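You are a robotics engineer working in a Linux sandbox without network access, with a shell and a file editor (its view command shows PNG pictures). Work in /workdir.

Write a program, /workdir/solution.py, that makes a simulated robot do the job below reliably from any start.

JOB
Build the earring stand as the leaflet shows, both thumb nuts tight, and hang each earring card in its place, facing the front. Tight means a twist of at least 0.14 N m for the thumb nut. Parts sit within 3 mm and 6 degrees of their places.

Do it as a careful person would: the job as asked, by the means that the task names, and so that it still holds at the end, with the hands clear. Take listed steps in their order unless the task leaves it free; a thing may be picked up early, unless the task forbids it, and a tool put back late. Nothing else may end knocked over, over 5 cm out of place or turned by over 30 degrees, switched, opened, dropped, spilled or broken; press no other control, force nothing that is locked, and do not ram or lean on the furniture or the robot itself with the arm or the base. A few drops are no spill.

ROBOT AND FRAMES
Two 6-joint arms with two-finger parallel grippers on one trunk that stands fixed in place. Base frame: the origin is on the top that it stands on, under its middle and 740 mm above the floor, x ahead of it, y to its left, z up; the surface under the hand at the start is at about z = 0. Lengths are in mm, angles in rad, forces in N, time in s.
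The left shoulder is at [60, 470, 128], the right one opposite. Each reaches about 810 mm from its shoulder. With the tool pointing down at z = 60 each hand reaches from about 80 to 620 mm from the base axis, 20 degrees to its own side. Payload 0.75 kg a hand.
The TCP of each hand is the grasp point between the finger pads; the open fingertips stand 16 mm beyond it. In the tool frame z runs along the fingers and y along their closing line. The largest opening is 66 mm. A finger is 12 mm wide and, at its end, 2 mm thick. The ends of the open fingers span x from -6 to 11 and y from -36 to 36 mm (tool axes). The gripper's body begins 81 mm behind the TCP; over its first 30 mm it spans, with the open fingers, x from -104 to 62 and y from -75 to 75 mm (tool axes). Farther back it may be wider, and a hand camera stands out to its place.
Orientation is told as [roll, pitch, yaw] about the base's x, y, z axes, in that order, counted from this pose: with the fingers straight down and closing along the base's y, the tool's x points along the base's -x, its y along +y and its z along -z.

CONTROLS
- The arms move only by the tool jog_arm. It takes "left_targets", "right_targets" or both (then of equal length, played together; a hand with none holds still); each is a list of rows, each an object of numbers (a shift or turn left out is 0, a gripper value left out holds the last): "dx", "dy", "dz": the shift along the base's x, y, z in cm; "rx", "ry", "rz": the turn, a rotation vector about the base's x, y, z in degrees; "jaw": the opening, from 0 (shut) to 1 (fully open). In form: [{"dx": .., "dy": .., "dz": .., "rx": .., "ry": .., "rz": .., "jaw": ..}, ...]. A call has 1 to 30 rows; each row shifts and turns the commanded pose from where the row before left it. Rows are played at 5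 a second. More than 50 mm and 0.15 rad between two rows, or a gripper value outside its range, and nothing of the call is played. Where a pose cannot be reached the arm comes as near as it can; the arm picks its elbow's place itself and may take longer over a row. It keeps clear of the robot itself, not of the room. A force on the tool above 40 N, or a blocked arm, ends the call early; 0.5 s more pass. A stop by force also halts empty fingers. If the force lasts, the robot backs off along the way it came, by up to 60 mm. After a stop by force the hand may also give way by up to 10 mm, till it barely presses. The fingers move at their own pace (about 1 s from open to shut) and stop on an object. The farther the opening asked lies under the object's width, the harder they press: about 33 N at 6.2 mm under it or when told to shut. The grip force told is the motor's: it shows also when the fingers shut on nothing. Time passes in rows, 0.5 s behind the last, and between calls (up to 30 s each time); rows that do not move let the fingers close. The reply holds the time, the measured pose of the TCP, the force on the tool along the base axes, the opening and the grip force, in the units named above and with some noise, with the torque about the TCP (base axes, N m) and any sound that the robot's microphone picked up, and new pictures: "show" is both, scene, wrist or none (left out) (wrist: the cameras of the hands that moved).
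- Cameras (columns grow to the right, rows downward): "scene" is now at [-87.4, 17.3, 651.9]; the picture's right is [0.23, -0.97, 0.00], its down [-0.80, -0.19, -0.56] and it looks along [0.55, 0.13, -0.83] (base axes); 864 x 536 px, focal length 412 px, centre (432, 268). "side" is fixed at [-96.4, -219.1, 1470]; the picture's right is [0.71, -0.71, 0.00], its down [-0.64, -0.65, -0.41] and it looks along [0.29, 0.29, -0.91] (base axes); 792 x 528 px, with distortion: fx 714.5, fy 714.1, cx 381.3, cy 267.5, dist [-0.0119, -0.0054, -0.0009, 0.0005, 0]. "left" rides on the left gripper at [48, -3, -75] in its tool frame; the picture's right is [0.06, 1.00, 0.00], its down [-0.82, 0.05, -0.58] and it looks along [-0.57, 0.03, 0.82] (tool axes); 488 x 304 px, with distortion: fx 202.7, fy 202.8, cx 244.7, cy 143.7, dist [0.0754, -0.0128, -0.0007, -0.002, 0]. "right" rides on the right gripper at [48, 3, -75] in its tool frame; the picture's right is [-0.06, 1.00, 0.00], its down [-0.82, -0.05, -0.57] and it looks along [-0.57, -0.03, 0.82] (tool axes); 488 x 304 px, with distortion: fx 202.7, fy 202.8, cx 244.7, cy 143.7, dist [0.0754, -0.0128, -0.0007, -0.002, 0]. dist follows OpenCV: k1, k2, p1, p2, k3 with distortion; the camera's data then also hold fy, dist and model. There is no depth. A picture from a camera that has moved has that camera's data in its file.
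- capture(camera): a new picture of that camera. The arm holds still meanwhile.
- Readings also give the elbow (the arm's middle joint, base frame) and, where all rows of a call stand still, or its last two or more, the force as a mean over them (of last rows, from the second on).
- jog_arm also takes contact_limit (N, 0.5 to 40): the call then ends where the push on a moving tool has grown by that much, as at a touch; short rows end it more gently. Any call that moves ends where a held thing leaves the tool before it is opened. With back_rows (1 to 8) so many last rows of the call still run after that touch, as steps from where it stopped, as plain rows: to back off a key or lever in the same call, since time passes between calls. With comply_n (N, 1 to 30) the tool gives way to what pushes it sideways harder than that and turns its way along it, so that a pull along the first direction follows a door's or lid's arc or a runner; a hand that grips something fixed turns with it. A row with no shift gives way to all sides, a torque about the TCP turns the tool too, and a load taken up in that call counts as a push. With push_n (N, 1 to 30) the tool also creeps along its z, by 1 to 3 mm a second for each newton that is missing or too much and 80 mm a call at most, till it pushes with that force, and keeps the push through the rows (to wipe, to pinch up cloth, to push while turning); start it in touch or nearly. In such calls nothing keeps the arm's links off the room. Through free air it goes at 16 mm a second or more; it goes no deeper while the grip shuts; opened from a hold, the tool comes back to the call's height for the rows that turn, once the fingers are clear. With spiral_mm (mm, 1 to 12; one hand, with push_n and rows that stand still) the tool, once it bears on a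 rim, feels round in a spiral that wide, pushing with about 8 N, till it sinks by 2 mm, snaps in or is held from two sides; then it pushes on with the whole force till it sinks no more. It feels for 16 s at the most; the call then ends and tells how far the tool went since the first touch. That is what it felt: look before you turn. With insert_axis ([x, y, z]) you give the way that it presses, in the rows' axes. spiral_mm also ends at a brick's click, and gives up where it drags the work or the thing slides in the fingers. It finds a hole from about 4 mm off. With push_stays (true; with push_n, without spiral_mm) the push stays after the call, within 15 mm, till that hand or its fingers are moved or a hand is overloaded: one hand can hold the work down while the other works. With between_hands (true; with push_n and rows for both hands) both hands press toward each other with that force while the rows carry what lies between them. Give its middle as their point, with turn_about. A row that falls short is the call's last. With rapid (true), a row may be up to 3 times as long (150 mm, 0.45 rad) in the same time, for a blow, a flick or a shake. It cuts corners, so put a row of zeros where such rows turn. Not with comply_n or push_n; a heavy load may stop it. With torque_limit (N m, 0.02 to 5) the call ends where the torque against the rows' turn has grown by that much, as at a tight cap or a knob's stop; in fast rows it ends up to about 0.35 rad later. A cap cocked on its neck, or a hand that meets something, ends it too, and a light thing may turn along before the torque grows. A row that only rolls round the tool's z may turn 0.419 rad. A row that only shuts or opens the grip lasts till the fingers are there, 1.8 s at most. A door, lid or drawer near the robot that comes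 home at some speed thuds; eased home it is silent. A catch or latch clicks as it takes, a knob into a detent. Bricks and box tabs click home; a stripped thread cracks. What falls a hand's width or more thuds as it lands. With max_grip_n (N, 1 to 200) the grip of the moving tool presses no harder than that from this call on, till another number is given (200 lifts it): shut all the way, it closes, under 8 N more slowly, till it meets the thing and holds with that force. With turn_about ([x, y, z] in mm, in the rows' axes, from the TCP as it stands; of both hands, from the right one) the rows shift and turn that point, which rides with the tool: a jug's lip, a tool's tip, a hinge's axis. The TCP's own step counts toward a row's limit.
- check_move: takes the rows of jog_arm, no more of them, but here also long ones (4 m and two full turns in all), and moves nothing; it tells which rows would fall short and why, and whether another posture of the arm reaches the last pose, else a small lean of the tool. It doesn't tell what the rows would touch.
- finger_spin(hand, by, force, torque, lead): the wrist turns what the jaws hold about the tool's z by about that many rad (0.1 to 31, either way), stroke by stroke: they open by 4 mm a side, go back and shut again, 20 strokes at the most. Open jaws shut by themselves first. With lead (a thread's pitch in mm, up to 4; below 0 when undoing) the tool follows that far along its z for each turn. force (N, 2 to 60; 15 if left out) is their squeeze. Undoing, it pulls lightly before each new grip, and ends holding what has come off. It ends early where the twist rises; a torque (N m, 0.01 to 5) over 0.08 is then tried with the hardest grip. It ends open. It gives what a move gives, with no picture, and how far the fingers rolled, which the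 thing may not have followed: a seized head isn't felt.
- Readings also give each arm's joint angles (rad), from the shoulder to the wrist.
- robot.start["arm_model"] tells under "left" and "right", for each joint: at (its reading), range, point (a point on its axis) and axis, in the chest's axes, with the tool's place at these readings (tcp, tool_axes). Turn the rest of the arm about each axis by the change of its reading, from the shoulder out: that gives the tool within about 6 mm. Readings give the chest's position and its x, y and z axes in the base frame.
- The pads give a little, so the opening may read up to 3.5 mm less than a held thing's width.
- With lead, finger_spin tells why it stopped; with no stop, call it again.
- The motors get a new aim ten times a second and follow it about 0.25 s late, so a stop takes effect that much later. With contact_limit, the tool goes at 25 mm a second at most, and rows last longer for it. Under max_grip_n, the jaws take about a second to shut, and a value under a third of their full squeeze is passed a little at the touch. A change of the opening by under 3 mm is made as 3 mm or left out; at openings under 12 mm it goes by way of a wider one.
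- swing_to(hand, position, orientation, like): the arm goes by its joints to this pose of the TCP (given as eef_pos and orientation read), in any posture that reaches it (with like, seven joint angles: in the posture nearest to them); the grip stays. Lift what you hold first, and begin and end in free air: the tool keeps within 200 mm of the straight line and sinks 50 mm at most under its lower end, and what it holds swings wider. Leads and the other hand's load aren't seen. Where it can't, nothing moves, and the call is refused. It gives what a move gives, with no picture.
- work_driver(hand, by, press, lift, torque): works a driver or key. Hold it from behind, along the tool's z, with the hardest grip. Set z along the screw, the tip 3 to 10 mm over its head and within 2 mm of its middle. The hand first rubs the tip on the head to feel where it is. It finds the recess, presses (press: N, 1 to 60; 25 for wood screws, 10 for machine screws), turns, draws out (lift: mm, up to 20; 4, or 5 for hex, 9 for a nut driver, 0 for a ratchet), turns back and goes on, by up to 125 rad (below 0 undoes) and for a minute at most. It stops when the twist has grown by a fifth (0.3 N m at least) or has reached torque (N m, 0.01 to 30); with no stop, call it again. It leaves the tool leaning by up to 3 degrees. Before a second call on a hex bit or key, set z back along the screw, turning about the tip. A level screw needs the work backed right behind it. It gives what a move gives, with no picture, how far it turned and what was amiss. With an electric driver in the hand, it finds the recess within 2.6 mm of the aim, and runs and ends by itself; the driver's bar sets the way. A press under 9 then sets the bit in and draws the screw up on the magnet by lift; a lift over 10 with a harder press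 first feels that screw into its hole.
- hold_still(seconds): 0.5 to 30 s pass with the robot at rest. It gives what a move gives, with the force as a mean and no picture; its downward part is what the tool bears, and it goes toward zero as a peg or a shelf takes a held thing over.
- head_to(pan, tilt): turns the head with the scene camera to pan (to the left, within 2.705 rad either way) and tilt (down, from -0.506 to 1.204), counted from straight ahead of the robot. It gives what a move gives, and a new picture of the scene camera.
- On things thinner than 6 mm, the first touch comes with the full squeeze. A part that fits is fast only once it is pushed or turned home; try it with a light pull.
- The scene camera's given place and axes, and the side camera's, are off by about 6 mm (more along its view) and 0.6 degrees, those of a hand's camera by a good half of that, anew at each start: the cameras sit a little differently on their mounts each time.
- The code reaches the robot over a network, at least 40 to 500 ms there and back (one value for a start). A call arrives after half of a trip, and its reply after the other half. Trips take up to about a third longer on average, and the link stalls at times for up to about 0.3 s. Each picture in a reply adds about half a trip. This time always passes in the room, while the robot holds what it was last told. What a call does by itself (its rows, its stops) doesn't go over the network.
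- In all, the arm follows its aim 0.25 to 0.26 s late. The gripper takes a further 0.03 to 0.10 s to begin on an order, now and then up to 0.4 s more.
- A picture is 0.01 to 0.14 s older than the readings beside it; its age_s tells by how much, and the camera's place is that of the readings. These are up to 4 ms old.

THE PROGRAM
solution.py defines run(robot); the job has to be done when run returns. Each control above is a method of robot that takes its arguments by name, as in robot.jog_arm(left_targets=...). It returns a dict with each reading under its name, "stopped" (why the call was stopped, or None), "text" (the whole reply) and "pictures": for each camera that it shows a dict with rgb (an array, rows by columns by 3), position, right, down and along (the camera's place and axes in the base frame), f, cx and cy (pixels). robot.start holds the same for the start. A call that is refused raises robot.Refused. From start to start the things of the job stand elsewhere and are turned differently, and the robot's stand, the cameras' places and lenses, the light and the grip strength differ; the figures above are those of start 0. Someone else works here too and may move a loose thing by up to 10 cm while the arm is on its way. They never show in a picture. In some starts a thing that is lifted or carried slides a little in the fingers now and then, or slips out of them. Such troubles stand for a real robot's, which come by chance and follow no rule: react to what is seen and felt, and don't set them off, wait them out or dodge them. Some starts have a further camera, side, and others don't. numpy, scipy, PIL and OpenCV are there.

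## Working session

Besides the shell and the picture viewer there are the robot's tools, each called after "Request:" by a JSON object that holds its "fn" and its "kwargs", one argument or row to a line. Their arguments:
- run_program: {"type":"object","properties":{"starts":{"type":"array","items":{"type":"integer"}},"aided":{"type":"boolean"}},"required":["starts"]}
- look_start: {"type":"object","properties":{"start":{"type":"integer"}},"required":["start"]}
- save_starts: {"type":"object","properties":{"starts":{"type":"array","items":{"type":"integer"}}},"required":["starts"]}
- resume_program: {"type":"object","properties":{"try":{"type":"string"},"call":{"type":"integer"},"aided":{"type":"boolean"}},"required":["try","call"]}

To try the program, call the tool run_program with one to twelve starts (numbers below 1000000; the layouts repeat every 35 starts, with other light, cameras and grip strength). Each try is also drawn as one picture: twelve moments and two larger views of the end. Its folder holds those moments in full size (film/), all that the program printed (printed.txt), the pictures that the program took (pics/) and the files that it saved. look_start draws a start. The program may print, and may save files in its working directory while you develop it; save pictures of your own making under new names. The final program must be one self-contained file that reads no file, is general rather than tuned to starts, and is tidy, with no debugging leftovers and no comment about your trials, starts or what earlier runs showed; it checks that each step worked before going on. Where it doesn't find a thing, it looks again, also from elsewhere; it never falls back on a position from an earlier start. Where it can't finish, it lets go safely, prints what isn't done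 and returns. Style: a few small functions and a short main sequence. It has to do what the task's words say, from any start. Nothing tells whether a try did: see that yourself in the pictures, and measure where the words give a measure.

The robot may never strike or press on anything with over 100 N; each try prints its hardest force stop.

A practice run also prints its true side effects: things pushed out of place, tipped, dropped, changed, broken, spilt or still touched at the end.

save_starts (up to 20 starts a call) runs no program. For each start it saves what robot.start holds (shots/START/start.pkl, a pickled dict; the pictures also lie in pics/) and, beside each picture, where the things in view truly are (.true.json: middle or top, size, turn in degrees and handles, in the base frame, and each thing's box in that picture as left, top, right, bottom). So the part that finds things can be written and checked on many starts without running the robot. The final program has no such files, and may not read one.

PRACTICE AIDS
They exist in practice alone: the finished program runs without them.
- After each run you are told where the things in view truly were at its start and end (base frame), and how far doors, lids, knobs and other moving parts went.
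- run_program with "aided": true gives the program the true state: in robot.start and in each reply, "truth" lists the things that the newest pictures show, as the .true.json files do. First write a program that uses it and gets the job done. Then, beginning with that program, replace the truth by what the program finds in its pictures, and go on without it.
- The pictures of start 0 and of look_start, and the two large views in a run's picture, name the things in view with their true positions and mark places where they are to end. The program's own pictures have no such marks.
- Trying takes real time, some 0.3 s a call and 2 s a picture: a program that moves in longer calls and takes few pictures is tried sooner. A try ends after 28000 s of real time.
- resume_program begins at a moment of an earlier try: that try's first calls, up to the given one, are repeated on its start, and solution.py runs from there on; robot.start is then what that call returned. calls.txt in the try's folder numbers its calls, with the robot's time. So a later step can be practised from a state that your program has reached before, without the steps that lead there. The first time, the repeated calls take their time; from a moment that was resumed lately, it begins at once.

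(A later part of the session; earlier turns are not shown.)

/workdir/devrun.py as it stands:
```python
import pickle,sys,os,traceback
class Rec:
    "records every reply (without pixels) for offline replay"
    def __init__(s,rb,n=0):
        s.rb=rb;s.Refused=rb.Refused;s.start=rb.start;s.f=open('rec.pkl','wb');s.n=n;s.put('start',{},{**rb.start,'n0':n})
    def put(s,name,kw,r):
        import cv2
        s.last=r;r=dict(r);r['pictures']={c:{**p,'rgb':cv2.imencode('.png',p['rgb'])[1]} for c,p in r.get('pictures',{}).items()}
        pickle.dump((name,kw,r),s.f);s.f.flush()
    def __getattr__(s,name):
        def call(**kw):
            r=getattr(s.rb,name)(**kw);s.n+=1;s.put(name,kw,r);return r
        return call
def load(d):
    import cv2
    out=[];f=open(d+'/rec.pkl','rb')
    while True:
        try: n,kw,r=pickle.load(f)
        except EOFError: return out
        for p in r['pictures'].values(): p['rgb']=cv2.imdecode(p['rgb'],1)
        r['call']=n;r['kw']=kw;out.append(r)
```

```bash
cd /workdir && cat src/m_search.py src/n_vise.py
```

```text
# ---------------------------------------------------------------- finding a part that has fallen

TINTS = np.array([[1, 1, 1], [-1, 1, 0], [0, -1, 1]]).T / (1.2, 0.07, 0.07)  # log colour to brightness and two tints
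HALF_TURNS = [np.diag([*signs, 1.]) for signs in ((1, 1, 1), (1, -1, -1), (-1, 1, -1), (-1, -1, 1))]


def directed_edges(level):
    """For eight directions, how sharply an image steps at each pixel; soft grain and shade count for little."""
    y, x = np.mgrid[-6:7, -6:7]
    maps = []
    for turn in np.arange(8) * np.pi / 8:
        across, along = x * np.cos(turn) + y * np.sin(turn), y * np.cos(turn) - x * np.sin(turn)
        kernels = [across * np.exp(-0.5 * (across / width) ** 2 - along ** 2 / 10) for width in (0.8, 1.7)]
        sharp, soft = (cv2.filter2D(level.astype(np.float32), -1, k / (k * across).sum()) for k in kernels)
        maps.append(np.sqrt(np.maximum((sharp * (sharp - soft)).mean(2), 0)))
    return np.array(maps)


class Sight:
    """A picture as evidence for a missing part: its colour, and edges that the known bodies do not explain."""

    def __init__(self, view, bodies, colour):
        self.view, self.bodies, self.to_view = view, bodies, inv(view.pose).astype(np.float32)
        face, body, planes, colours = view.draw(bodies)
        self.near = (planes[face] * view.rays(np.indices(view.size).T)).sum(-1).astype(np.float32)
        hidden = np.array([shape.faces[0][2] in (MASK, PAPER) for shape, _ in bodies] + [False])[body[face]]
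        free = cv2.erode((view.valid & ~hidden).astype(np.uint8), np.ones((9, 9))) > 0
        seen, expected = np.log(view.light), colours[face]
        found = directed_edges(seen)
        faint = 0.006 + 2 * np.median(found.max(0)[free])
        found = found ** 2 / (found ** 2 + faint ** 2) * (found / (found.max(0) + 1e-6)) ** 3
        drawn = directed_edges(np.random.default_rng(0).random((len(planes), 6))[face])
        drawn = (drawn > 0.03) & (drawn > 0.5 * drawn.max(0))
        new = [free & (cv2.dilate(edges.astype(np.uint8), np.ones((3, 3))) == 0) for edges in drawn]
        seen = seen - np.median((seen - expected)[free], 0)
        misfit = [norm((seen - c) @ TINTS, axis=-1) for c in (expected, np.log(np.array(colour) * 0.85 + 18))]
        tint = (np.minimum(cv2.erode(misfit[0], np.ones((3, 3))), 3.5) - np.minimum(misfit[1], 4)) / 3
        inside = (0.6 * np.clip(tint, -0.5, 1) - 0.3 * (found.max(0) - 0.15)) * free
        self.maps = {}
        for blur in (4, 2, 1):
            maps = [cv2.dilate(edges * ok, np.ones((blur // 2 * 2 + 1,) * 2)) for edges, ok in zip(found, new)]
            maps = [m - (cv2.blur(m, (25, 25)) + 0.08) * ok for m, ok in zip(maps, new)]
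            self.maps[blur] = np.array([cv2.GaussianBlur(m, (0, 0), blur * 0.6) for m in [*maps, inside]], np.float32)

    def evidence(self, points, directions, blur):
        """How well points (x, y, z along the last axis but one) go with edges in these directions, or with a face."""
        x, y, z = np.moveaxis(self.to_view[:3, :3] @ points + self.to_view[:3, 3:], -2, 0)
        dx, dy, dz = np.moveaxis(self.to_view[:3, :3] @ directions, -2, 0)
        near = 1 / np.maximum(z, NEAR)
        x, y = x * near, y * near
        kind = np.rint(np.arctan2(dx - x * dz, y * dz - dy) * np.float32(8 / np.pi)).astype(np.int32) & 7
        u, v = (np.clip(a * np.float32(f) + np.float32(c + 0.5), 0, n - 1).astype(np.int32)
                for a, f, c, n in zip((x, y), self.view.focal, self.view.centre, self.view.size))
        return self.maps[blur][np.where(directions.any(-2), kind, 8), v, u] * (self.near[v, u] < near * 1.02)


class Probes:
    """Points on a shape's sharp edges, with their directions and the faces beside them, and points within its faces."""

    def __init__(self, shape, count):
        e = np.array([edge for edge in shape.edges if edge[2] @ edge[3] < 0.87])
        lengths = np.cumsum(norm(e[:, 1] - e[:, 0], axis=1))
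        at = np.interp((np.arange(count) + 0.5) / count * lengths[-1], np.r_[0, lengths], np.arange(len(e) + 1))
        e = e[at.astype(int)]
        points = e[:, 0] + (at % 1)[:, None] * (e[:, 1] - e[:, 0])
        inner = points.mean(0) + (points[::3] - points.mean(0)) * np.resize([0.85, 0.6, 0.75, 0.4], (len(e[::3]), 1))
        self.points, self.directions, *self.normals = (
            np.r_[a, b].T.astype(np.float32) for a, b in
            ((points, inner), (unit(e[:, 1] - e[:, 0]), 0 * inner), (e[:, 2], 0 * inner + 1), (e[:, 3], 0 * inner - 1)))

    def facing(self, eyes):
        return np.any([eyes @ n > (n * self.points).sum(0) for n in self.normals], 0)

    def marks(self, poses, sights, blur):
        turns, shifts = poses[:, :3, :3], poses[:, :3, 3:]
        points, directions = turns @ self.points + shifts, turns @ self.directions
        return sum(sight.evidence(points, directions, blur)
                   * self.facing(((sight.view.pose[:3, 3:] - shifts) * turns).sum(1).astype(np.float32))
                   for sight in sights).mean(1)


def many(turns, shifts):
    poses = np.tile(np.eye(4, dtype=np.float32), (len(shifts), 1, 1))
    poses[:, :3, :3], poses[:, :3, 3] = turns.as_matrix(), shifts
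    return poses


def random_turns(size, count, rng):
    """Ways in which a thing of this size may lie, lean or stand; lying is the most likely."""
    faces = Rotation.from_euler("xy", [(0, 90), (90, 0), (0, 0), (0, -90), (-90, 0), (180, 0)], degrees=True)
    lying = faces[rng.choice(6, count, p=np.tile(size ** -0.7, 2) / 2 / (size ** -0.7).sum())]
    tilts = rng.normal(size=(count, 3)) * rng.choice([0.03, 0.15, 0.45], (count, 1))
    return Rotation.from_rotvec(tilts) * Rotation.from_euler("z", rng.uniform(0, 2 * np.pi, (count, 1))) * lying


def rough_poses(sights, probes, turns, centre, reach, step=4):
    """For each turn, the best place on a grid round the centre."""
    rim, span = int(norm(probes.points, axis=0).max() / step) + 2, 2 * reach // step
    size, corner = (2 * rim + 14, span + 2 * rim, span + 2 * rim), np.r_[centre[:2] - reach - rim * step, 0]
    grid = (np.indices(size).reshape(3, -1)[::-1] * step + corner[:, None]).astype(np.float32)
    kinds = np.array([pose(rpy=(0, up, turn))[:3, 0] for up, count in ((0, 8), (40, 4), (-40, 4), (90, 1))
                      for turn in np.arange(count) * 180 / count] + [np.zeros(3)], np.float32)
    volumes = np.array([(200 / len(sights) * sum(sight.evidence(grid, kind[:, None], 4) for sight in sights))
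                        .astype(np.int16).reshape(size) for kind in kinds])
    shifts = []
    for turn in turns.as_matrix():
        cells = np.rint(turn @ probes.points / step).astype(int)
        kind = np.where(probes.directions.any(0), abs(kinds @ turn @ probes.directions).argmax(0), -1)
        offset, total = np.array([rim, rim, -cells[2].min()]), np.zeros((14, span, span), np.int16)
        for k, x, y, z in np.c_[kind, cells.T + offset][probes.facing(turn[2] * 300)]:
            total += volumes[k, z:z + 14, y:y + span, x:x + span]
        shifts.append(corner + step * (np.unravel_index(total.argmax(), total.shape)[::-1] + offset))
    return many(turns, shifts)


def likely_poses(shape, sights, reliefs, centre, reach, count=4000):
    """The poses of a shape that go best with the sights and rest on something."""
    rng, middle, size = np.random.default_rng(len(sights)), pose(shape.middle), np.ptp(shape.points, axis=0)
    few, more = (Probes(shape.at(inv(middle)), number) for number in (60, 180))
    levers = np.hypot(np.roll(size, 1), np.roll(size, 2)) / 2

    def marks(poses, probes, blur):
        points = np.moveaxis(poses[:, :3, :3] @ few.points + poses[:, :3, 3:], 1, 2)
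        amiss = np.maximum(reliefs[0].lift(points) - 14, 0) + np.maximum(-reliefs[1].lift(points, 4) - 3, 0)
        return np.concatenate([probes.marks(some, sights, blur) for some in np.array_split(poses, len(poses) // 500 + 1)]) - amiss / 50

    poses = rough_poses(sights, few, random_turns(size, count, rng), centre, reach)
    poses = poses[np.argsort(-marks(poses, few, 4))]
    for keep, probes, blur, rounds in ((300, few, 4, 3), (100, few, 2, 6), (8, more, 2, 5), (12, more, 1, 14)):
        coarse = np.c_[poses[:, :3, 3] / 12, poses[:, :3, :2].reshape(-1, 6) * 2]
        poses = poses[np.sort(np.unique(np.rint(coarse), axis=0, return_index=True)[1])[:keep]]
        if keep == 8:
            poses = (poses[:, None] @ np.float32(HALF_TURNS)).reshape(-1, 4, 4)
        for _ in range(rounds):
            steps = rng.normal(size=(len(poses), 50, 6)) * rng.choice([0.3, 1, 2.5], (len(poses), 50, 1)) * blur
            steps = (steps * rng.choice([0, 1], steps.shape) * (np.arange(50) > 0)[:, None]).reshape(-1, 6)
            tries = np.repeat(poses, 50, 0) @ many(Rotation.from_rotvec(steps[:, 3:] / levers), steps[:, :3] * (size / 100 + 0.6))
            found = marks(tries, probes, blur).reshape(-1, 50)
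            poses = tries[np.arange(len(poses)) * 50 + found.argmax(1)]
        poses = poses[np.argsort(-found.max(1))]
    return list(poses[:10] @ inv(middle))



def sights_of(cell, part, point, distance, count):
    """Looks at a point from as many sides as the hand can get to, from farther off where it lacks room."""
    relief, tools, sights = cell.relief(), [], []
    for azimuth in np.arange(count) * 360 / count + distance:
        for farther in (0, 50, 100):
            ways = [looking_at(point, distance + farther, azimuth + aside, up, 24)
                    for up in (58, 68) for aside in (0, -20, 20)]
            marks = np.array([cell.awkwardness(way, 66, relief) for way in ways]) + (0, 1, 1, 2, 3, 3)
            if marks.min() < 20:
                tools.append(ways[marks.argmin()])
                break
    for tool in sorted(tools, key=lambda tool: cell.leaning(tool)[1][5]):
        with suppress(Trouble):
            cell.travel(tool, jaw=66)
        cell.look(*World.FLAT)
        others = cell.bodies([other for other in cell.parts if other is not part])
        sights.append(Sight(cell.picture(), others, part.shape.faces[0][2]))
    return sights


def refined(shape, m, sights):
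    """Fits a shape to the sights one after the other; tells how well its edges and colours match, and its pose."""
    cov, scores, weights = spread(3, 4), [0], [10]
    for sight in sights:
        fit = Fit(sight.view, shape, inv(sight.view.pose) @ m, cov, sight.bodies)
        if fit.share > 0.35:
            m, cov = sight.view.pose @ fit.pose, fit.cov + spread(1.2, 0.7)
        scores.append(fit.share + likeness(sight.view, shape, fit.pose, sight.bodies))
        weights.append(fit.count)
    return np.average(scores, weights=weights), m


def look_closely(cell, part, sights):
    """Finds a part's exact pose from near by, also if it lies the other way round; tells how well it fits."""
    near, middle = sights_of(cell, part, cell.middle(part), 150 + norm(np.ptp(part.shape.points, axis=0)) / 3, 5), pose(part.shape.middle)
    guesses = [cell.where(part) @ middle @ turn @ inv(middle) for turn in HALF_TURNS]
    if sights:
        guesses += likely_poses(part.shape, sights + near, supports(cell, part), cell.middle(part), 24, 12000)
    score, m = max((refined(part.shape, m, near) for m in guesses), key=lambda item: item[0])
    cell.world.put("stray", m, 2, 2)
    part.frame, part.at = "stray", np.eye(4)
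    sights += near
    return score


def supports(cell, part):
    return [cell.relief([other for other in cell.parts if other.name not in ("base", "rack", "tray")]), cell.relief([part])]


def search(cell, part):
    """Finds a part that is not where it should be: round where it was lost, then round the other things."""
    sights, home, best = [], cell.where(part), (0.75, None)
    for centre in (part.sought_at, part.sought_at, *[cell.world.where(frame)[:3, 3] for frame in World.FLAT]):
        part.frame, part.at = "table", home
        sights += sights_of(cell, part, np.r_[centre[:2], 20], 300 + len(sights), 6)
        guesses = [home, *likely_poses(part.shape, sights, supports(cell, part), centre, 180)]
        part.at = max((refined(part.shape, m, sights) for m in guesses), key=lambda item: item[0])[1]
        best = max(best, (look_closely(cell, part, sights), cell.where(part)), key=lambda item: item[0])
        if best[0] > 0.9:
            break
    if best[1] is None:
        raise Trouble(f"the {part.name} is not to be found")
    cell.world.put("stray", best[1], 2, 2)
    part.sought_at = None
# ---------------------------------------------------------------- standing a fallen part up again
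# The left hand picks it up as it lies. The right hand, held level like a vise, takes it over and rolls it upright.

LEVEL = hand_at((0, 0, 0), 0, -90)
VISE = pose((220, 45, 245), (0, 0, 73)) @ LEVEL
WRIST = Shape((PALM + box(-30, 30, -40, 40, -81, -32, MASK) + box(-60, 60, -75, 75, -260, -90, MASK)).faces)
HOLDS = {  # where a part can be picked up: a point, the axis along which the fingers shut, and the width there
    "rail": [((x, 0, 10), axis, width) for x in range(-75, 76, 15) for axis, width in ((2, 20), (1, 3))],
    "sign": [((x, 0, 23), axis, width) for x in range(-75, 76, 15) for axis, width in ((2, 46), (1, 3))],
    "side": [((0, 44, -7.5), 1, 40), ((0, 77, 132), 1, 21),
             *[((0, y, z), 0, 6) for y, z in ((55, 95), (20, 65), (-20, 35), (35, 15))]],
    **dict.fromkeys(CARDS, [((0, -1.5, -3), 0, 36), ((0, -3.15, -23.4), 2, 50), ((0, 0, -1), 1, 7.9),
                            ((0, -3.15, -44), 1, 1.6)])}
CLAMPS = {  # where the vise can take it
    "rail": [pose((-84, 0, 12)) @ LEVEL, HALF_TURN @ pose((-84, 0, 12)) @ LEVEL],
    "sign": [pose((-84, 0, 23)) @ LEVEL, HALF_TURN @ pose((-84, 0, 23)) @ LEVEL],
    "side": [pose((0, 72, 45), (0, 0, -90)) @ LEVEL],
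    **dict.fromkeys(CARDS, [pose((0, -3.15, z), (0, 0, yaw)) @ pose((-8, 0, 0)) @ LEVEL
                            for z in (-42, -24) for yaw in (0, 180)])}


def holds(cell, part, steepest):
    """The tool's poses, in the part's frame, that hold it with the fingers about downward; and the widths."""
    for point, axis, width in HOLDS[part.name]:
        closing = [pose(rpy=(0, 0, -90)), np.eye(4), pose(rpy=(90, 0, 0))][axis]
        for turn, yaw in product(range(0, 360, 15), (0, 180)):
            hold = pose(point) @ closing @ pose(rpy=(0, turn, 0)) @ hand_at((0, 0, 0), yaw)
            x, y, z = place(TIP @ inv(hold), part.shape.points).T
            in_the_way = (z < -70) & (abs(x) < 110) | (z < 0) & (abs(x) < 5 - 0.3 * z) & (abs(abs(y) - width / 2 - 16.5) < 15)
            if tilt(cell.where(part) @ hold @ DOWN) < steepest and not in_the_way.any():
                yield hold, width


def picking_mark(cell, part, hold, width, relief):
    tool, lever = cell.where(part) @ hold, place(TIP @ inv(hold), part.shape.points.mean(0))
    blocked = relief.lift(place(tool, hand_points(width + 12)))
    return cell.awkwardness(tool, width + 12, relief) + 5 * max(blocked + 1, 0) + tilt(tool @ DOWN) / 2 + norm(lever[:2]) / 5


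def passing(part, hold, width):
    """How the vise best takes a part that is held so: a mark, the clamp and the vise's roll."""
    left, rolls, ways = KDTree(place(hold, hand_points(width + 12))), range(-170, 171, 5), []
    for k, clamp in enumerate(CLAMPS[part.name]):
        gap = left.query(place(clamp, hand_points(24)[::2]), distance_upper_bound=11)[0].min()
        leans = [tilt(VISE @ pose(rpy=(0, 0, roll)) @ inv(clamp) @ hold @ DOWN) for roll in rolls]
        ways.append((5 * max(11 - gap, 0) + min(leans) / 2 + k / 10, clamp, rolls[np.argmin(leans)]))
    return min(ways, key=lambda way: way[0])


def pick_up(cell, part, hold, width):
    """Takes a stray part with the fingertips down on whatever it lies on; a card's edges are held gently."""
    def at(back):
        return cell.where(part) @ hold @ pose((0, 0, -back))

    cell.travel(at(35), jaw=width + 12)
    cell.track("stray")
    cell.settle(at(14), 1.2)
    cell.go(at(-4), speed=5, pressing=True)
    cell.seize(part, width - 0.7, 2, 8 if part.name in CARDS and width > 20 else 200)
    part.askew, hanging = True, norm(place(TIP @ part.at, part.shape.points)[:, ::2], axis=1).max()
    cell.go(raised(cell.world.where(), 15), speed=6)
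    park_vise(cell)
    cell.go(raised(cell.world.where(), min(hanging, 260 - cell.world.where()[2, 3])), speed=10)


def note_vise(cell):
    vise, right = cell.named("vise")[0], cell.right
    vise.shape, vise.at = fingers(right.width, RUBBER) + WRIST, inv(VISE) @ right.chain(right.q)[0]
    return vise


def bring_vise(cell, roll):
    right = cell.right
    right.grip(24)
    right.swing(VISE @ pose(rpy=(0, 0, np.copysign(90, roll))), np.array([1.2, 0, 2.2, 0, -0.6, np.copysign(1.6, roll)]))
    right.send(right.roll(np.radians(roll), 8))
    return note_vise(cell)


def vise_is_out(cell):
    return cell.right.q[4] < 0


def park_vise(cell):
    right = cell.right
    if vise_is_out(cell):
        right.grip(40)
        right.follow(right.paced([right.posture(right.chain(right.q)[0] @ pose((0, 0, -45)), right.q)], 15))
        right.swing(pose(PARKED) @ DOWN, None)
        note_vise(cell)


def find_vise(cell, roll):
    """Sees where the right hand's fingers truly are when it is held out."""
    cell.travel(pose(MIDAIR) @ DOWN)
    bring_vise(cell, roll)
    cell.world.put("vise", VISE, 11, 3)
    for azimuths in ((-30, -45, -60), (-160, -145, -130), (-20, -35, -50)):
        views = [looking_at(cell.world.where("vise")[:3, 3], 180, azimuth, up, 20) for azimuth in azimuths for up in (35, 45)]
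        cell.travel(cell.easiest(views, 66, [0, 2, 1, 3, 2, 4]), jaw=None if cell.held() else 66)
        cell.track("vise")
    cell.travel(pose(MIDAIR) @ DOWN)
    park_vise(cell)


def pass_to_vise(cell, part):
    """Puts the held part into the vise, which rolls it upright."""
    cell.look()
    cell.locate_held(part, 0.4, 98)
    width, right = cell.arm.width, cell.right
    _, clamp, roll = passing(part, inv(part.at), width)

    def at(out, vise):
        return cell.carrying(part, cell.world.where("vise") @ vise @ pose((0, 0, out)) @ inv(clamp))

    cell.travel(at(70, pose(rpy=(0, 0, roll))))
    cell.look()
    cell.locate_held(part)
    vise = bring_vise(cell, roll)
    cell.settle(at(25, vise.at), 2)
    cell.settle(at(0, vise.at), 1.5)
    right.grip(0)
    if not 0.5 < right.width < 9:
        right.grip(24)
        cell.go(at(70, vise.at))
        raise Trouble(f"the right hand does not get hold of the {part.name}")
    cell.release(part, width + 12, "stray", np.eye(4))
    cell.world.put("stray", cell.world.where("vise") @ inv(clamp), 3, 4)
    cell.go(cell.world.where() @ pose((0, 0, -40)))
    cell.travel(pose((330, 300, 330)) @ DOWN, jaw=66)
    right.send(right.roll(0, 5))
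    cell.world.put("stray", cell.where(note_vise(cell)) @ inv(clamp), 3, 4)
    if look_closely(cell, part, []) < 0.6:
        raise Trouble(f"the {part.name} is not in the right hand")


def lift_stray(cell, part):
    """Picks up a stray part by the hold that has most room, also for the vise."""
    relief = cell.relief([part])
    ways = [(picking_mark(cell, part, hold, width, relief), hold, width) for hold, width in holds(cell, part, 50)]
    ways = [(mark + passing(part, *way)[0], *way) for mark, *way in sorted(ways, key=lambda way: way[0])[:25]]
    mark, hold, width = min(ways, key=lambda way: way[0], default=(1000, None, None))
    if mark > 90:
        raise Trouble(f"the {part.name} lies where it cannot be gripped")
    if cell.right.width > 10:
        find_vise(cell, passing(part, hold, width)[2])
    pick_up(cell, part, hold, width)


def set_down(cell, part, pitches=(0,)):
    """Puts the held part on a free spot of the table, as upright as these pitches of the hand allow."""
    relief, spots = cell.relief(), np.array(list(product(range(180, 400, 10), range(-20, 400, 10), [0])), float)
    spot = spots[sum(relief.under(spots, margin) > 0 for margin in range(10, 140, 10)).argmin()]
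    hand = min((hand_at((0, 0, 0), 0, pitch) for pitch in pitches), key=lambda hand: tilt(hand @ part.at))
    hand = raised(hand, -place(hand @ part.at, part.shape.points)[:, 2].min())
    target = cell.easiest([pose(spot, (0, 0, yaw)) @ hand for yaw in range(0, 360, 20)], 40)
    cell.travel(raised(target, 15))
    cell.settle(raised(target, 8), 1.5)
    cell.go(raised(target, -1.5), speed=4, pressing=True)
    cell.release(part, cell.arm.width + 16, "table", target @ part.at)
    cell.go(raised(cell.world.where(), 30))


def lift_nut(cell, nut):
    """Picks up a tilted nut with the hand leaning so that it can be put down more upright."""
    relief, ways = cell.relief([nut]), []
    for yaw, pitch in product(range(0, 360, 10), range(-45, 46, 15)):
        hold = inv(cell.where(nut)) @ hand_at(place(cell.where(nut), (0, 0, 8.5)) + (0, 0, 1), yaw, pitch)
        if abs(hold[2, 1]) < 0.12:
            ways.append((picking_mark(cell, nut, hold, 22, relief) + 2 * tilt(hold @ DOWN), hold))
    pick_up(cell, nut, min(ways, key=lambda way: way[0])[1], 21.2)


def bring_upright(cell, part):
    """Sees to it that a part stands upright where it is thought to be, or is held from above."""
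    if part.sought_at is not None:
        part.shape = WHOLE_NUT if part.name == "nut" else part.shape
        search(cell, part)
    for _ in range(8):
        if part.frame == "stray" and tilt(cell.where(part)) > 12:
            (lift_nut if part.name == "nut" else lift_stray)(cell, part)
        elif part.frame != "tool" or not part.askew:
            return
        elif part.name == "nut":
            set_down(cell, part, range(-38, 39))
            look_closely(cell, part, [])
        else:
            pass_to_vise(cell, part)
    raise Trouble(f"the {part.name} does not come upright")
```

```bash
cd /workdir && for s in 29 60 63 65 66 68; do echo "== $s"; grep -n -i "STEP\|Trouble" runs/046_start$s/log.txt | awk '/Trouble/{print prev; print} {prev=$0}' | cut -c1-200; done; cat lg.py; cat devcell.py | head -120
```

```text
== 29
70:55 STEP 2 fit_nut
86:67 Trouble: the nut is not between the fingers
== 60
59:46 STEP 2 fit_nut
66:48 Trouble: a nut is not where it was
== 63
634:606 STEP 22 fit_card
658:626 Trouble: the pink card is not where it was
== 65
== 66
53:41 STEP 2 fit_nut
60:43 Trouble: a nut is not where it was
234:209 STEP 3 fit_nut
241:211 Trouble: a nut is not where it was
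== 68
53:41 STEP 2 fit_nut
60:43 Trouble: a nut is not where it was
"lg.py RUN from to [filter-out regex]: compact log"
import sys,glob,re
d=glob.glob('/workdir/runs/%s_start%s'%tuple((sys.argv[1]+':*').split(':')[:2]))[0];a,b=int(sys.argv[2]),int(sys.argv[3]);skip=sys.argv[4] if len(sys.argv)>4 else 'observe tool|grip'
n=0;tw=[]
for l in open(d+'/log.txt'):
    m=re.match(r'(\d+) ',l)
    if m: n=int(m[1])
    if not a<=n<=b or re.search(skip,l): continue
    m=re.match(r'\d+ send t\d+ j6 \S+ twist (\S+) (\S+) $',l)
    if m: tw.append(m[1][-3:]+('' if float(m[2])>20 else '/'+m[2]));continue
    if tw: print('   tw',*tw);tw=[]
    l=re.sub(r'(?<=[\[ ])-?0\.(?=[ \]])','0',l);l=re.sub(r'\. ',' ',l);l=re.sub(r'\s+',' ',l).replace('[ ','[').replace(' ]',']').replace('.]',']').replace(', ',' ').replace('observe','ob').replace('locate','lo').replace('rows ','r').replace(' l t',' t')
    print(l[:170])
"development harness: logging, overlays, checkpoints"
import sys; sys.path.insert(0,'/workdir')
import dev,copy
from dev import *
from devrun import Rec
from exlib import aim
P=lambda t:pose(t['centre'][:2]+[0],(0,0,t['yaw']))
def log(*a):
    with open('log.txt','a') as f: print(*a,file=f)
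def d6(m): v=to_vec(m);return np.r_[v[:3],np.degrees(v[3:])]
_look,_observe,_locate,_follow,_grip=Cell.look,Cell.observe,Cell.locate,Arm.follow,Arm.grip
def snap(c):
    W=c.world
    pickle.dump((c.robot.n,W.where('camera'),W.where(),c.arm.width,[(p.name,p.frame,c.where(p)) for p in c.parts]),open('states.pkl','ab'))
def look(c,*frames):
    out=_look(c,*frames);snap(c);return out
def observe(c,frame,*a,**k):
    W=c.world;g=inv(W.where())@W.where(frame);r=_observe(c,frame,*a,**k);e=difference(inv(g),inv(W.where(frame))@W.where())
    log(c.robot.n,'  observe',frame,'%.2f'%r,-e[:3].round(1),-np.degrees(e[3:]).round(1));return r
def locate(c,part,*a,**k):
    g=part.at;r=_locate(c,part,*a,**k);log(c.robot.n,'  locate',part.name,part.frame,r,'%.2f/%d'%(dev.LAST.share,dev.LAST.count),d6(inv(g)@part.at).round(1));snap(c);return r
def follow(a,path,*b,**k):
    _follow(a,path,*b,**k)
    if len(path):
        e=difference(a.chain(a.q)[0],a.chain(path[-1])[0])
        log(a.robot.n,a.hand[0],'t%.0f'%a.reply['time'],'rows',len(path),a.chain(a.q)[0][:3,3].round(),'err',e[:3].round(1),np.degrees(e[3:]).round(1),'F',a.reply[a.hand+'_force'],'w',a.width,a.reply['stopped'] or '')
_send=Arm.send
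def send(a,rows,**k):
    r=_send(a,rows,**k);t=[l for l in a.reply['text'].split('\n') if 'heard' in l]
    if t or not r or (rows and all(x.get('dx',0)==0 for x in rows) and sum(x.get('rz',0) for x in rows)<-1): log(a.robot.n,'send t%.0f'%a.reply['time'],'j6 %.0f twist %.2f'%(np.degrees(a.q[5]),a.twist()),a.width,(a.reply['stopped'] or '')[:75],*t)
    return r
Arm.send=send
def grip(a,*b,**k):
    _grip(a,*b,**k);log(a.robot.n,'grip',b,a.width,a.reply[a.hand+'_finger_force'])
_fit=Fit.__init__
def fit(f,*a,**k): _fit(f,*a,**k);dev.LAST=f
Fit.__init__=fit
Cell.look,Cell.observe,Cell.locate,Arm.follow,Arm.grip=look,observe,locate,follow,grip
def checkpoint(c,tag,quiet=False):
    rb=c.robot;n=rb.n;c.robot=c.arm.robot=None;v,c.view=c.view,None
    if hasattr(c,'right'): c.right.robot=None
    pickle.dump((n,c),open('cp_%s.pkl'%tag,'wb'));c.robot=c.arm.robot=rb;c.view=v
    if hasattr(c,'right'): c.right.robot=rb
    if not quiet: print('checkpoint',tag,n)
def restore(robot,d,tag):
    n,c=pickle.load(open('/workdir/runs/%s/cp_%s.pkl'%(d,tag),'rb'));rb=Rec(robot,n);c.robot=c.arm.robot=rb
    W=c.world
    if len(W.x)==35:
        k=np.r_[:26,26,27,31,32,33,37,38,39,43];x,cov=np.zeros(56),np.zeros((56,56));W.origins={}
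        for j,f in enumerate(W.FLAT):
            v=W.x[26+3*j:29+3*j];W.origins[f]=from_vec([v[0],v[1],0,0,0,v[2]]);T=np.eye(35);T[26+3*j:28+3*j,26+3*j:28+3*j]=W.origins[f][:2,:2].T;W.cov=T@W.cov@T.T
        x[:26]=W.x[:26];cov[np.ix_(k,k)]=W.cov;W.x,W.cov=x,cov
    if not hasattr(c,'right'):
        rb.start={**pickle.load(open('/workdir/runs/%s/rec.pkl'%d,'rb'))[2],**rb.start};c.right=Arm(rb,'right')
        c.world.put('vise',VISE,0,0);c.add('vise',WRIST,'vise');note_vise(c)
        for p in c.parts: p.taken_from=p.sought_at=None
    if hasattr(c,'right'): c.right.robot=rb
    for p in c.parts: p.askew=getattr(p,'askew',False);p.firm=getattr(p,'firm',p.name not in CARDS and (p.name,p.frame)!=('sign','stand'))
    return c
TRAY_ORDER=(('black','cream','teal'),('cream','pink','black'),('black','teal','pink'))
slot=lambda i,j:pose((56*i,56*j,6),(-1.3,0,0))@pose((0,3.15,48.4))
def aided_cell(robot):
    rb=Rec(robot);c=Cell(rb);c.right=Arm(rb,'right');T=rb.start['truth']
    by=lambda n:[t for t in T if t['name']==n]
    c.world.put('stand',P(by('earring stand base')[0]),3,1)
    c.world.put('rack',P(min(by('stepped side'),key=lambda t:t['centre'][1])),3,1)
    cards=by('earring card');c.world.put('tray',pose([*np.mean([t['centre'][:2] for t in cards],0),0],(0,0,cards[0]['yaw']))@pose((0,-3,0)),3,1)
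    c.add('base',BASE,'stand');c.add('rack',RACK,'rack');c.add('tray',TRAY,'tray')
    for x in (0,-40): c.add('side',SIDE,'rack',pose((x,-2,16)))
    for x in (114,88,62): c.add('rail',RAIL,'rack',pose((x,-8,22),(0,0,90)))
    c.add('sign',SIGN,'rack',pose((36,-8,22),(0,0,90)))
    for j,r in enumerate(TRAY_ORDER):
        for i,k in enumerate(r): c.add(k,CARDS[k],'tray',slot(i-1,j-1))
    return c
def right_to(c,m,**k):
    a=c.right;a.follow(a.paced([a.posture(m)],35),**k)
def show(c,t,d,az,el):
    try: right_to(c,aim(t,d,az,el,18),show='wrist')
    except Trouble: log('unreachable show')
def calib(c):
    S=c.world.where('stand')
    c.travel(aim(S[:3,3],260,0,75,15));c.look('tool','stand','rack','tray')
    c.travel(aim(S[:3,3],230,60,70,15),jaw=35);c.look('tool','stand','rack')
    c.travel(aim(S[:3,3],240,-80,70,15),jaw=66);c.look('stand','tray')
def watch(rb):
    "logs true jumps of things between pictures (aided runs)"
    put=rb.put;last={}
    def put2(name,kw,r):
        put(name,kw,r)
        for t in r.get('truth') or []:
            if t['name']=='earring stand base':
                p=np.r_[t['centre'][:2],t['yaw']]
                if 'p' in last and norm(p-last['p'])>3: log(rb.n,'TRUE base moved',(p-last['p']).round())
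                last['p']=p
    rb.put=put2;return rb
NAMES={'side':'stepped side','rail':'card rail','sign':'stall sign',**{k:'earring card' for k in CARDS}}
def dump(c,part,far,near,found):
    T=[t for t in c.robot.last.get('truth') or [] if t['name']==NAMES.get(part.name)];m=c.where(part);p=c.middle(part)
    V=lambda S:[(cv2.imencode('.png',s.view.rgb)[1],s.view.valid,s.view.focal,s.view.centre,s.view.pose) for s in S]
    pickle.dump(dict(name=part.name,far=V(far),near=V(near),centre=part.sought_at,m=m,found=found,truth=T,tool=inv(c.world.where('camera'))@c.world.where(),parts=[(q.name,q.frame,c.where(q)) for q in c.parts if q is not part],right=c.right.width),open('search_%d.pkl'%c.robot.n,'wb'))
    t=min(T,key=lambda t:norm(p-t['centre'])) if T else None
    log(c.robot.n,'NEAR',part.name,len(near),[round(float(s),2) for s,_ in found],p.round(),'tilt %.0f'%tilt(m),'TRUE',t and ((p-t['centre']).round(),t['tilt']))
FOUND=[];_refined,_closely,_pick,_put=dev.refined,dev.look_closely,dev.pick_up,World.put
def refined(*a): r=_refined(*a);FOUND.append(r);return r
def look_closely(c,part,sights):
    n=len(sights);log(c.robot.n,'FAR',[round(float(s),2) for s,_ in FOUND]);FOUND.clear()
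    r=_closely(c,part,sights);dump(c,part,sights[:n],sights[n:],list(FOUND));FOUND.clear();return r
def pick_up(c,part,hold,width):
    log(c.robot.n,'HOLD',width,d6(hold@inv(TIP))[:3].round(),round(tilt(c.where(part)@hold@DOWN)),round(picking_mark(c,part,hold,width,c.relief([part]))),part.name!='nut' and passing(part,hold,width)[::2]);return _pick(c,part,hold,width)
def put(W,name,m,mm,deg):
    if name in W.FLAT and name in W.origins and mm==8: log(W.arm.robot.n,'MOVED',name,d6(inv(W.where(name))@m).round())
    return _put(W,name,m,mm,deg)
dev.refined,dev.look_closely,dev.pick_up,World.put=refined,look_closely,pick_up,put
def main(robot,start=None,until=99,TRIES=5,ks=None,before=None):
    import traceback
    out=[]
    def say(*a):
        log(c.robot.n,*a)
        if a[0].startswith('Not done'): out.append(a[0])
        if a[0]=='Trouble:': out.append('%d:%s'%(k,str(a[1]).replace('a move was cut short: stopped in row','')[:44]))
```

```bash
cd /workdir && python3 lg.py 046:60 46 66; echo; python3 lg.py 046:66 41 62; echo; python3 lg.py 046:68 41 60; echo; python3 lg.py 046:29 55 80
```

```text
46 t102 r5 [324 315 104] err [0.1 -0.1 -0.7] [0.2 0.2 0.1] F [0.0 -0.2 -1.4] w 24.0 
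46 STEP 2 fit_nut 
47 t106 r10 [218 80 64] err [0.3 0.1 0.9] [0 0.1 0.2] F [-0.9 1.6 -0.1] w 40.0 
48 ob stand 0.73 [1.4 0.5 -0.3] [-0.1 0 0.1] 
48 ob tray 0.82 [-0.2 1.3 0] [0 0 0.1] 
48 lo nut table False 0.02/15 [0 0 0 0 0 0] 
48 lo nut table False 0.00/3 [0 0 0 0 0 0] 
48 Trouble: a nut is not where it was 
49 t109 r4 [217 80 88] err [-0.3 0 -1.4] [0.3 0.2 -0.2] F [0.9 -0.6 -2.0] w 40.0 
52 t114 r11 [298 294 302] err [-0.2 1.2 0.5] [0 -0.2 -0.1] F [1.8 -0.7 0.3] w 40.0 
53 t118 r15 [210 639 270] err [0.3 -0.1 -0.4] [0 0.1 0.1] F [0.2 -0.9 -1.9] w 40.0 
55 t127 r16 [352 249 168] err [0.5 0.8 0.2] [0.1 -0.3 0.1] F [-0.8 1.4 -0.9] w 66.0 
56 ob stand 0.71 [-0.8 -1 0.4] [-0.2 0.1 0.1] 
56 ob rack 0.80 [-0.5 0.5 -0.2] [0.1 -0.1 -0.1] 
56 ob tray 0.88 [0.1 0.8 0] [0 0 0] 
57 t131 r10 [360 228 168] err [1.1 0.3 0.4] [0 -0.1 -0.3] F [-1.5 2.4 0.3] w 35.0 
58 ob stand 0.74 [-0.6 -0.8 0.4] [0.2 0 0] 
58 ob rack 0.75 [0 0 0] [0 0 0] 
58 ob tray 0.00 [0 0 0] [0 0 0] 
59 t137 r21 [375 269 168] err [0.4 -0.4 -0.8] [0 -0.1 0.3] F [2.3 -1.6 0.4] w 66.0 
60 ob stand 0.73 [0.6 -0.4 -0.3] [0.1 0 -0.2] 
60 ob rack 0.00 [0 0 0] [0 0 0] 
60 ob tray 0.75 [0.2 -0.2 0] [0 0 0.1] 
62 t146 r20 [293 18 214] err [0.8 1.3 0.7] [0.1 0 0] F [-1.5 3.5 -1.1] w 66.0 
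63 ob stand 0.79 [-0.9 -1 0.7] [-0.1 0 0] 
63 ob rack 0.00 [0 0 0] [0 0 0] 
63 ob tray 0.00 [0 0 0] [0 0 0] 
64 t151 r7 [319 78 209] err [1.5 -0.2 -3.5] [0.3 0.2 -0.1] F [2.7 -4.0 1.1] w 66.0 
65 ob stand 0.77 [0.3 -0.2 0.4] [0 0 0.1] 
65 ob rack 0.00 [0 0 0] [0 0 0] 
65 ob tray 0.38 [0 0 0] [0 0 0] 
66 t156 r10 [268 166 211] err [0.3 -0.2 0] [-0.1 -0.2 0] F [1.1 -1.9 0.4] w 66.0 

41 t94 r5 [358 300 104] err [0.8 2.1 -0.6] [0 -0.1 0.1] F [0.1 -0.9 -0.9] w 24.0 
41 STEP 2 fit_nut 
42 t97 r12 [215 21 60] err [0.6 0.3 0.2] [-0.1 -0.2 0.5] F [-0.4 2.9 0.6] w 40.0 
43 ob stand 0.90 [-0.2 0.1 0.1] [0 0 0] 
43 ob tray 0.84 [-0.2 -0.1 -0.3] [0 0.1 -0.1] 
43 lo nut table False 0.00/0 [0 0 0 0 0 0] 
43 lo nut table False 0.09/15 [0 0 0 0 0 0] 
43 Trouble: a nut is not where it was 
44 t100 r4 [214 21 82] err [-0.8 0.4 -3.2] [0.4 0.2 -0.1] F [0.1 -0.1 -0.8] w 40.0 
47 t105 r12 [297 305 302] err [1.2 0.7 0.9] [-0.2 0 0.2] F [1.9 -1.1 1.3] w 40.0 
48 t109 r15 [195 641 270] err [0.6 1 -1.4] [0 -0.1 0.1] F [-1.1 -1.2 -1.4] w 40.0 
50 t118 r18 [364 216 169] err [0.1 0.4 2] [0 0.1 0] F [-2.0 2.0 -0.6] w 66.0 
51 ob stand 0.78 [0.3 0.4 0.5] [-0.1 -0.2 0] 
51 ob rack 0.85 [-1.5 -0.1 0] [0 0 -0.1] 
51 ob tray 0.85 [-0.4 0.5 0] [0 0 0] 
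52 t122 r10 [371 197 167] err [0.9 1.7 0.8] [-0.1 0 0] F [-1.1 1.4 -1.1] w 35.0 
53 ob stand 0.69 [-0.7 -0.2 0.4] [0.1 -0.1 0] 
53 ob rack 0.80 [-0.1 -0.1 0] [0 0 0] 
53 ob tray 0.00 [0 0 0] [0 0 0] 
54 t128 r20 [384 236 165] err [0.6 -1 -1.2] [0.1 0.5 0.2] F [1.6 -1.2 -0.3] w 66.0 
55 ob stand 0.75 [0.8 -0.4 0.1] [-0.1 0.1 0] 
55 ob rack 0.00 [0 0 0] [0 0 0] 
55 ob tray 0.75 [0 -0.1 0] [0 0 0.1] 
57 t137 r19 [266 -22 223] err [2.3 2 2.5] [-0.1 -0.1 0.4] F [-1.3 2.9 -0.9] w 66.0 
58 ob stand 0.85 [-0.2 0 -0.4] [0 0.1 0.1] 
58 ob rack 0.00 [0 0 0] [0 0 0] 
58 ob tray 0.87 [-0.1 -0.1 0] [0 0 0] 
59 t142 r10 [311 51 203] err [1 -0.9 -3.6] [0.5 0 -0.1] F [2.7 -3.5 0.9] w 66.0 
60 ob stand 0.00 [0 0 0] [0 0 0] 
60 ob rack 0.00 [0 0 0] [0 0 0] 
60 ob tray 0.69 [-0.1 -0.5 0] [-0.1 0 0] 
61 t146 r8 [269 108 207] err [1.1 1.2 -0.5] [0.1 -0.2 0.1] F [1.6 -2.1 0.6] w 66.0 
62 ob stand 0.00 [0 0 0] [0 0 0] 
62 ob rack 0.00 [0 0 0] [0 0 0] 
62 ob tray 0.84 [0.3 0 -0.3] [0 0 -0.1] 

41 t91 r5 [351 281 105] err [0.9 -0.1 0.4] [0.1 0 0.2] F [0.3 -0.4 -0.7] w 24.0 
41 STEP 2 fit_nut 
42 t95 r11 [242 12 63] err [0.2 0 1.8] [0.1 0 0.1] F [-1.1 2.2 0.0] w 40.0 
43 ob stand 0.98 [0.8 -0.8 -0.6] [-0.1 -0.1 -0.1] 
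43 ob tray 0.84 [0.4 0.2 0.4] [0 -0.1 0] 
43 lo nut table False 0.05/15 [0 0 0 0 0 0] 
43 lo nut table False 0.03/14 [0 0 0 0 0 0] 
43 Trouble: a nut is not where it was 
44 t97 r4 [241 13 84] err [-0.9 1.1 -3.3] [0.3 0.2 -0.1] F [-0.4 -1.1 -0.8] w 40.0 
47 t102 r12 [297 300 302] err [-1.1 0.1 1.1] [-0.1 -0.1 -0.1] F [0.7 -0.5 0.5] w 40.0 
48 t106 r15 [201 638 270] err [0.4 -0.3 -0.7] [-0.2 0.1 -0.2] F [-0.4 -0.7 -0.9] w 40.0 
50 t115 r18 [345 196 168] err [1.2 0.5 1.2] [0.1 0.1 0.1] F [-1.8 1.0 -1.3] w 66.0 
51 ob stand 0.77 [-0.6 0.1 0.1] [0 0 0] 
51 ob rack 0.80 [-0.5 -0.5 0] [0 -0.1 -0.1] 
51 ob tray 0.90 [0.3 0.2 0] [0 0 0] 
52 t119 r10 [350 174 167] err [-0.4 0.3 0.5] [0.1 0 -0.2] F [-1.6 2.5 -0.2] w 34.9 
53 ob stand 0.79 [-0.3 -0.2 0.1] [0.1 -0.2 0.1] 
53 ob rack 0.72 [0 -0.1 0] [0 0 0] 
53 ob tray 0.00 [0 0 0] [0 0 0] 
54 t125 r20 [363 215 166] err [-0.3 -0.6 -0.8] [-0.2 0 0.4] F [1.7 -1.5 0.5] w 66.0 
55 ob stand 0.79 [1.1 -0.2 -0.4] [0.1 0 0] 
55 ob rack 0.00 [0 0 0] [0 0 0] 
55 ob tray 0.77 [-0.2 0.1 0] [0 0 -0.1] 
56 t132 r20 [289 -30 224] err [-1.8 -0.2 1.9] [0.1 0 0.4] F [-1.3 3.4 -1.8] w 66.0 
57 ob stand 0.83 [0 -0.6 0.8] [0 -0.1 0] 
57 ob rack 0.00 [0 0 0] [0 0 0] 
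57 ob tray 0.85 [-0.2 0.2 -0.3] [0 0 0] 
58 t137 r10 [336 45 204] err [-0.6 -0.3 -4.3] [0.4 0.2 -0.1] F [3.3 -3.2 0.8] w 66.0 
59 ob stand 0.83 [0.1 -0.5 -0.1] [-0.1 0 -0.1] 
59 ob rack 0.00 [0 0 0] [0 0 0] 
59 ob tray 0.57 [0 -0.1 0.3] [0 0 0] 
60 t141 r8 [295 98 207] err [1.1 -0.4 -1.2] [0.2 -0.2 0.1] F [1.6 -2.7 1.7] w 66.0 

55 t103 r5 [301 218 105] err [0.7 -0.2 -1.4] [0.3 0 0] F [-0.2 -0.2 -1.0] w 24.0 
55 STEP 2 fit_nut 
56 t110 r22 [250 -100 63] err [0.5 0.1 2.7] [-0.2 -0.2 -0.1] F [-0.4 0.8 0.6] w 40.0 
57 ob stand 0.77 [-1 -0.1 0.9] [0 0 0] 
57 ob tray 0.82 [-0.9 -2.7 -2.7] [0.2 0.4 0.4] 
57 lo nut table True 0.76/20 [0.6 0 0 0 0 0] 
59 t121 r45 [251 -97 34] err [0.9 0.7 -2.9] [0.4 0 -0.3] F [1.5 -5.1 -0.2] w 40.0 
60 lo nut table True 0.69/25 [-0.3 0 -0.1 0 0 0] 
61 t123 r4 [250 -101 24] err [0.6 -2.1 3.2] [-0.4 -0.5 0.1] F [1.0 0.3 0.3] w 40.0 
62 t124 r1 [249 -99 16] err [0 0.2 -5.1] [0.1 0.1 0.1] F [2.0 -5.3 -0.7] w 40.0 
63 t125 r1 [251 -102 36] err [1.4 -3 15] [-1 -0.3 -0.2] F [-0.6 2.9 0.3] w 40.0 
64 t126 r3 [251 -99 25] err [2 -0.6 3.4] [-0.7 -0.2 -0.1] F [1.9 -4.5 -1.0] w 40.0 
65 t127 r1 [250 -100 29] err [0.8 -1.4 7.3] [-0.6 -0.2 0.1] F [-1.5 4.2 0.1] w 40.0 
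67 Trouble: the nut is not between the fingers 
68 t132 r5 [250 -100 53] err [0.4 -0.3 -1.3] [-0.3 -0.5 0.2] F [1.3 -4.2 0.1] w 40.0 
71 t139 r21 [299 297 304] err [-0.9 0.9 1.5] [-0.4 0 0] F [0.9 -0.9 1.6] w 40.0 
72 t142 r15 [205 640 274] err [-0.3 0.3 2.2] [-0.3 -0.1 -0.1] F [-0.4 -1.8 -1.1] w 40.0 
74 t151 r21 [189 177 168] err [0.3 0.4 0.8] [0 0.2 0.2] F [-0.7 1.8 -1.1] w 65.9 
75 ob stand 0.77 [-0.4 -0.4 0.3] [0.1 0 -0.2] 
75 ob rack 0.74 [-1 1.1 -0.3] [0.1 -0.1 -0.2] 
75 ob tray 0.71 [0 0.1 0] [0 0 0.1] 
76 t155 r10 [196 156 167] err [0.6 0.5 0.7] [-0.1 -0.1 -0.3] F [-1.8 1.8 -1.2] w 34.9 
77 ob stand 0.76 [-0.8 -0.2 0.1] [-0.1 -0.1 -0.3] 
77 ob rack 0.73 [-0.1 0 -0.1] [0 0 0.1] 
77 ob tray 0.86 [1.2 1.5 0] [0 0 0] 
78 t161 r20 [210 196 170] err [1.2 -0.8 2] [-0.4 -0.1 0.4] F [1.3 -1.8 1.0] w 65.9 
79 ob stand 0.71 [0.4 0.4 -0.6] [0.1 -0.1 0] 
79 ob rack 0.00 [0 0 0] [0 0 0] 
79 ob tray 0.88 [-0.5 -0.3 0] [-0.1 0.1 -0.1] 
80 t166 r13 [302 -13 212] err [0.2 0.7 2.4] [-0.2 0 0.2] F [-2.0 3.6 -2.0] w 65.9 
```

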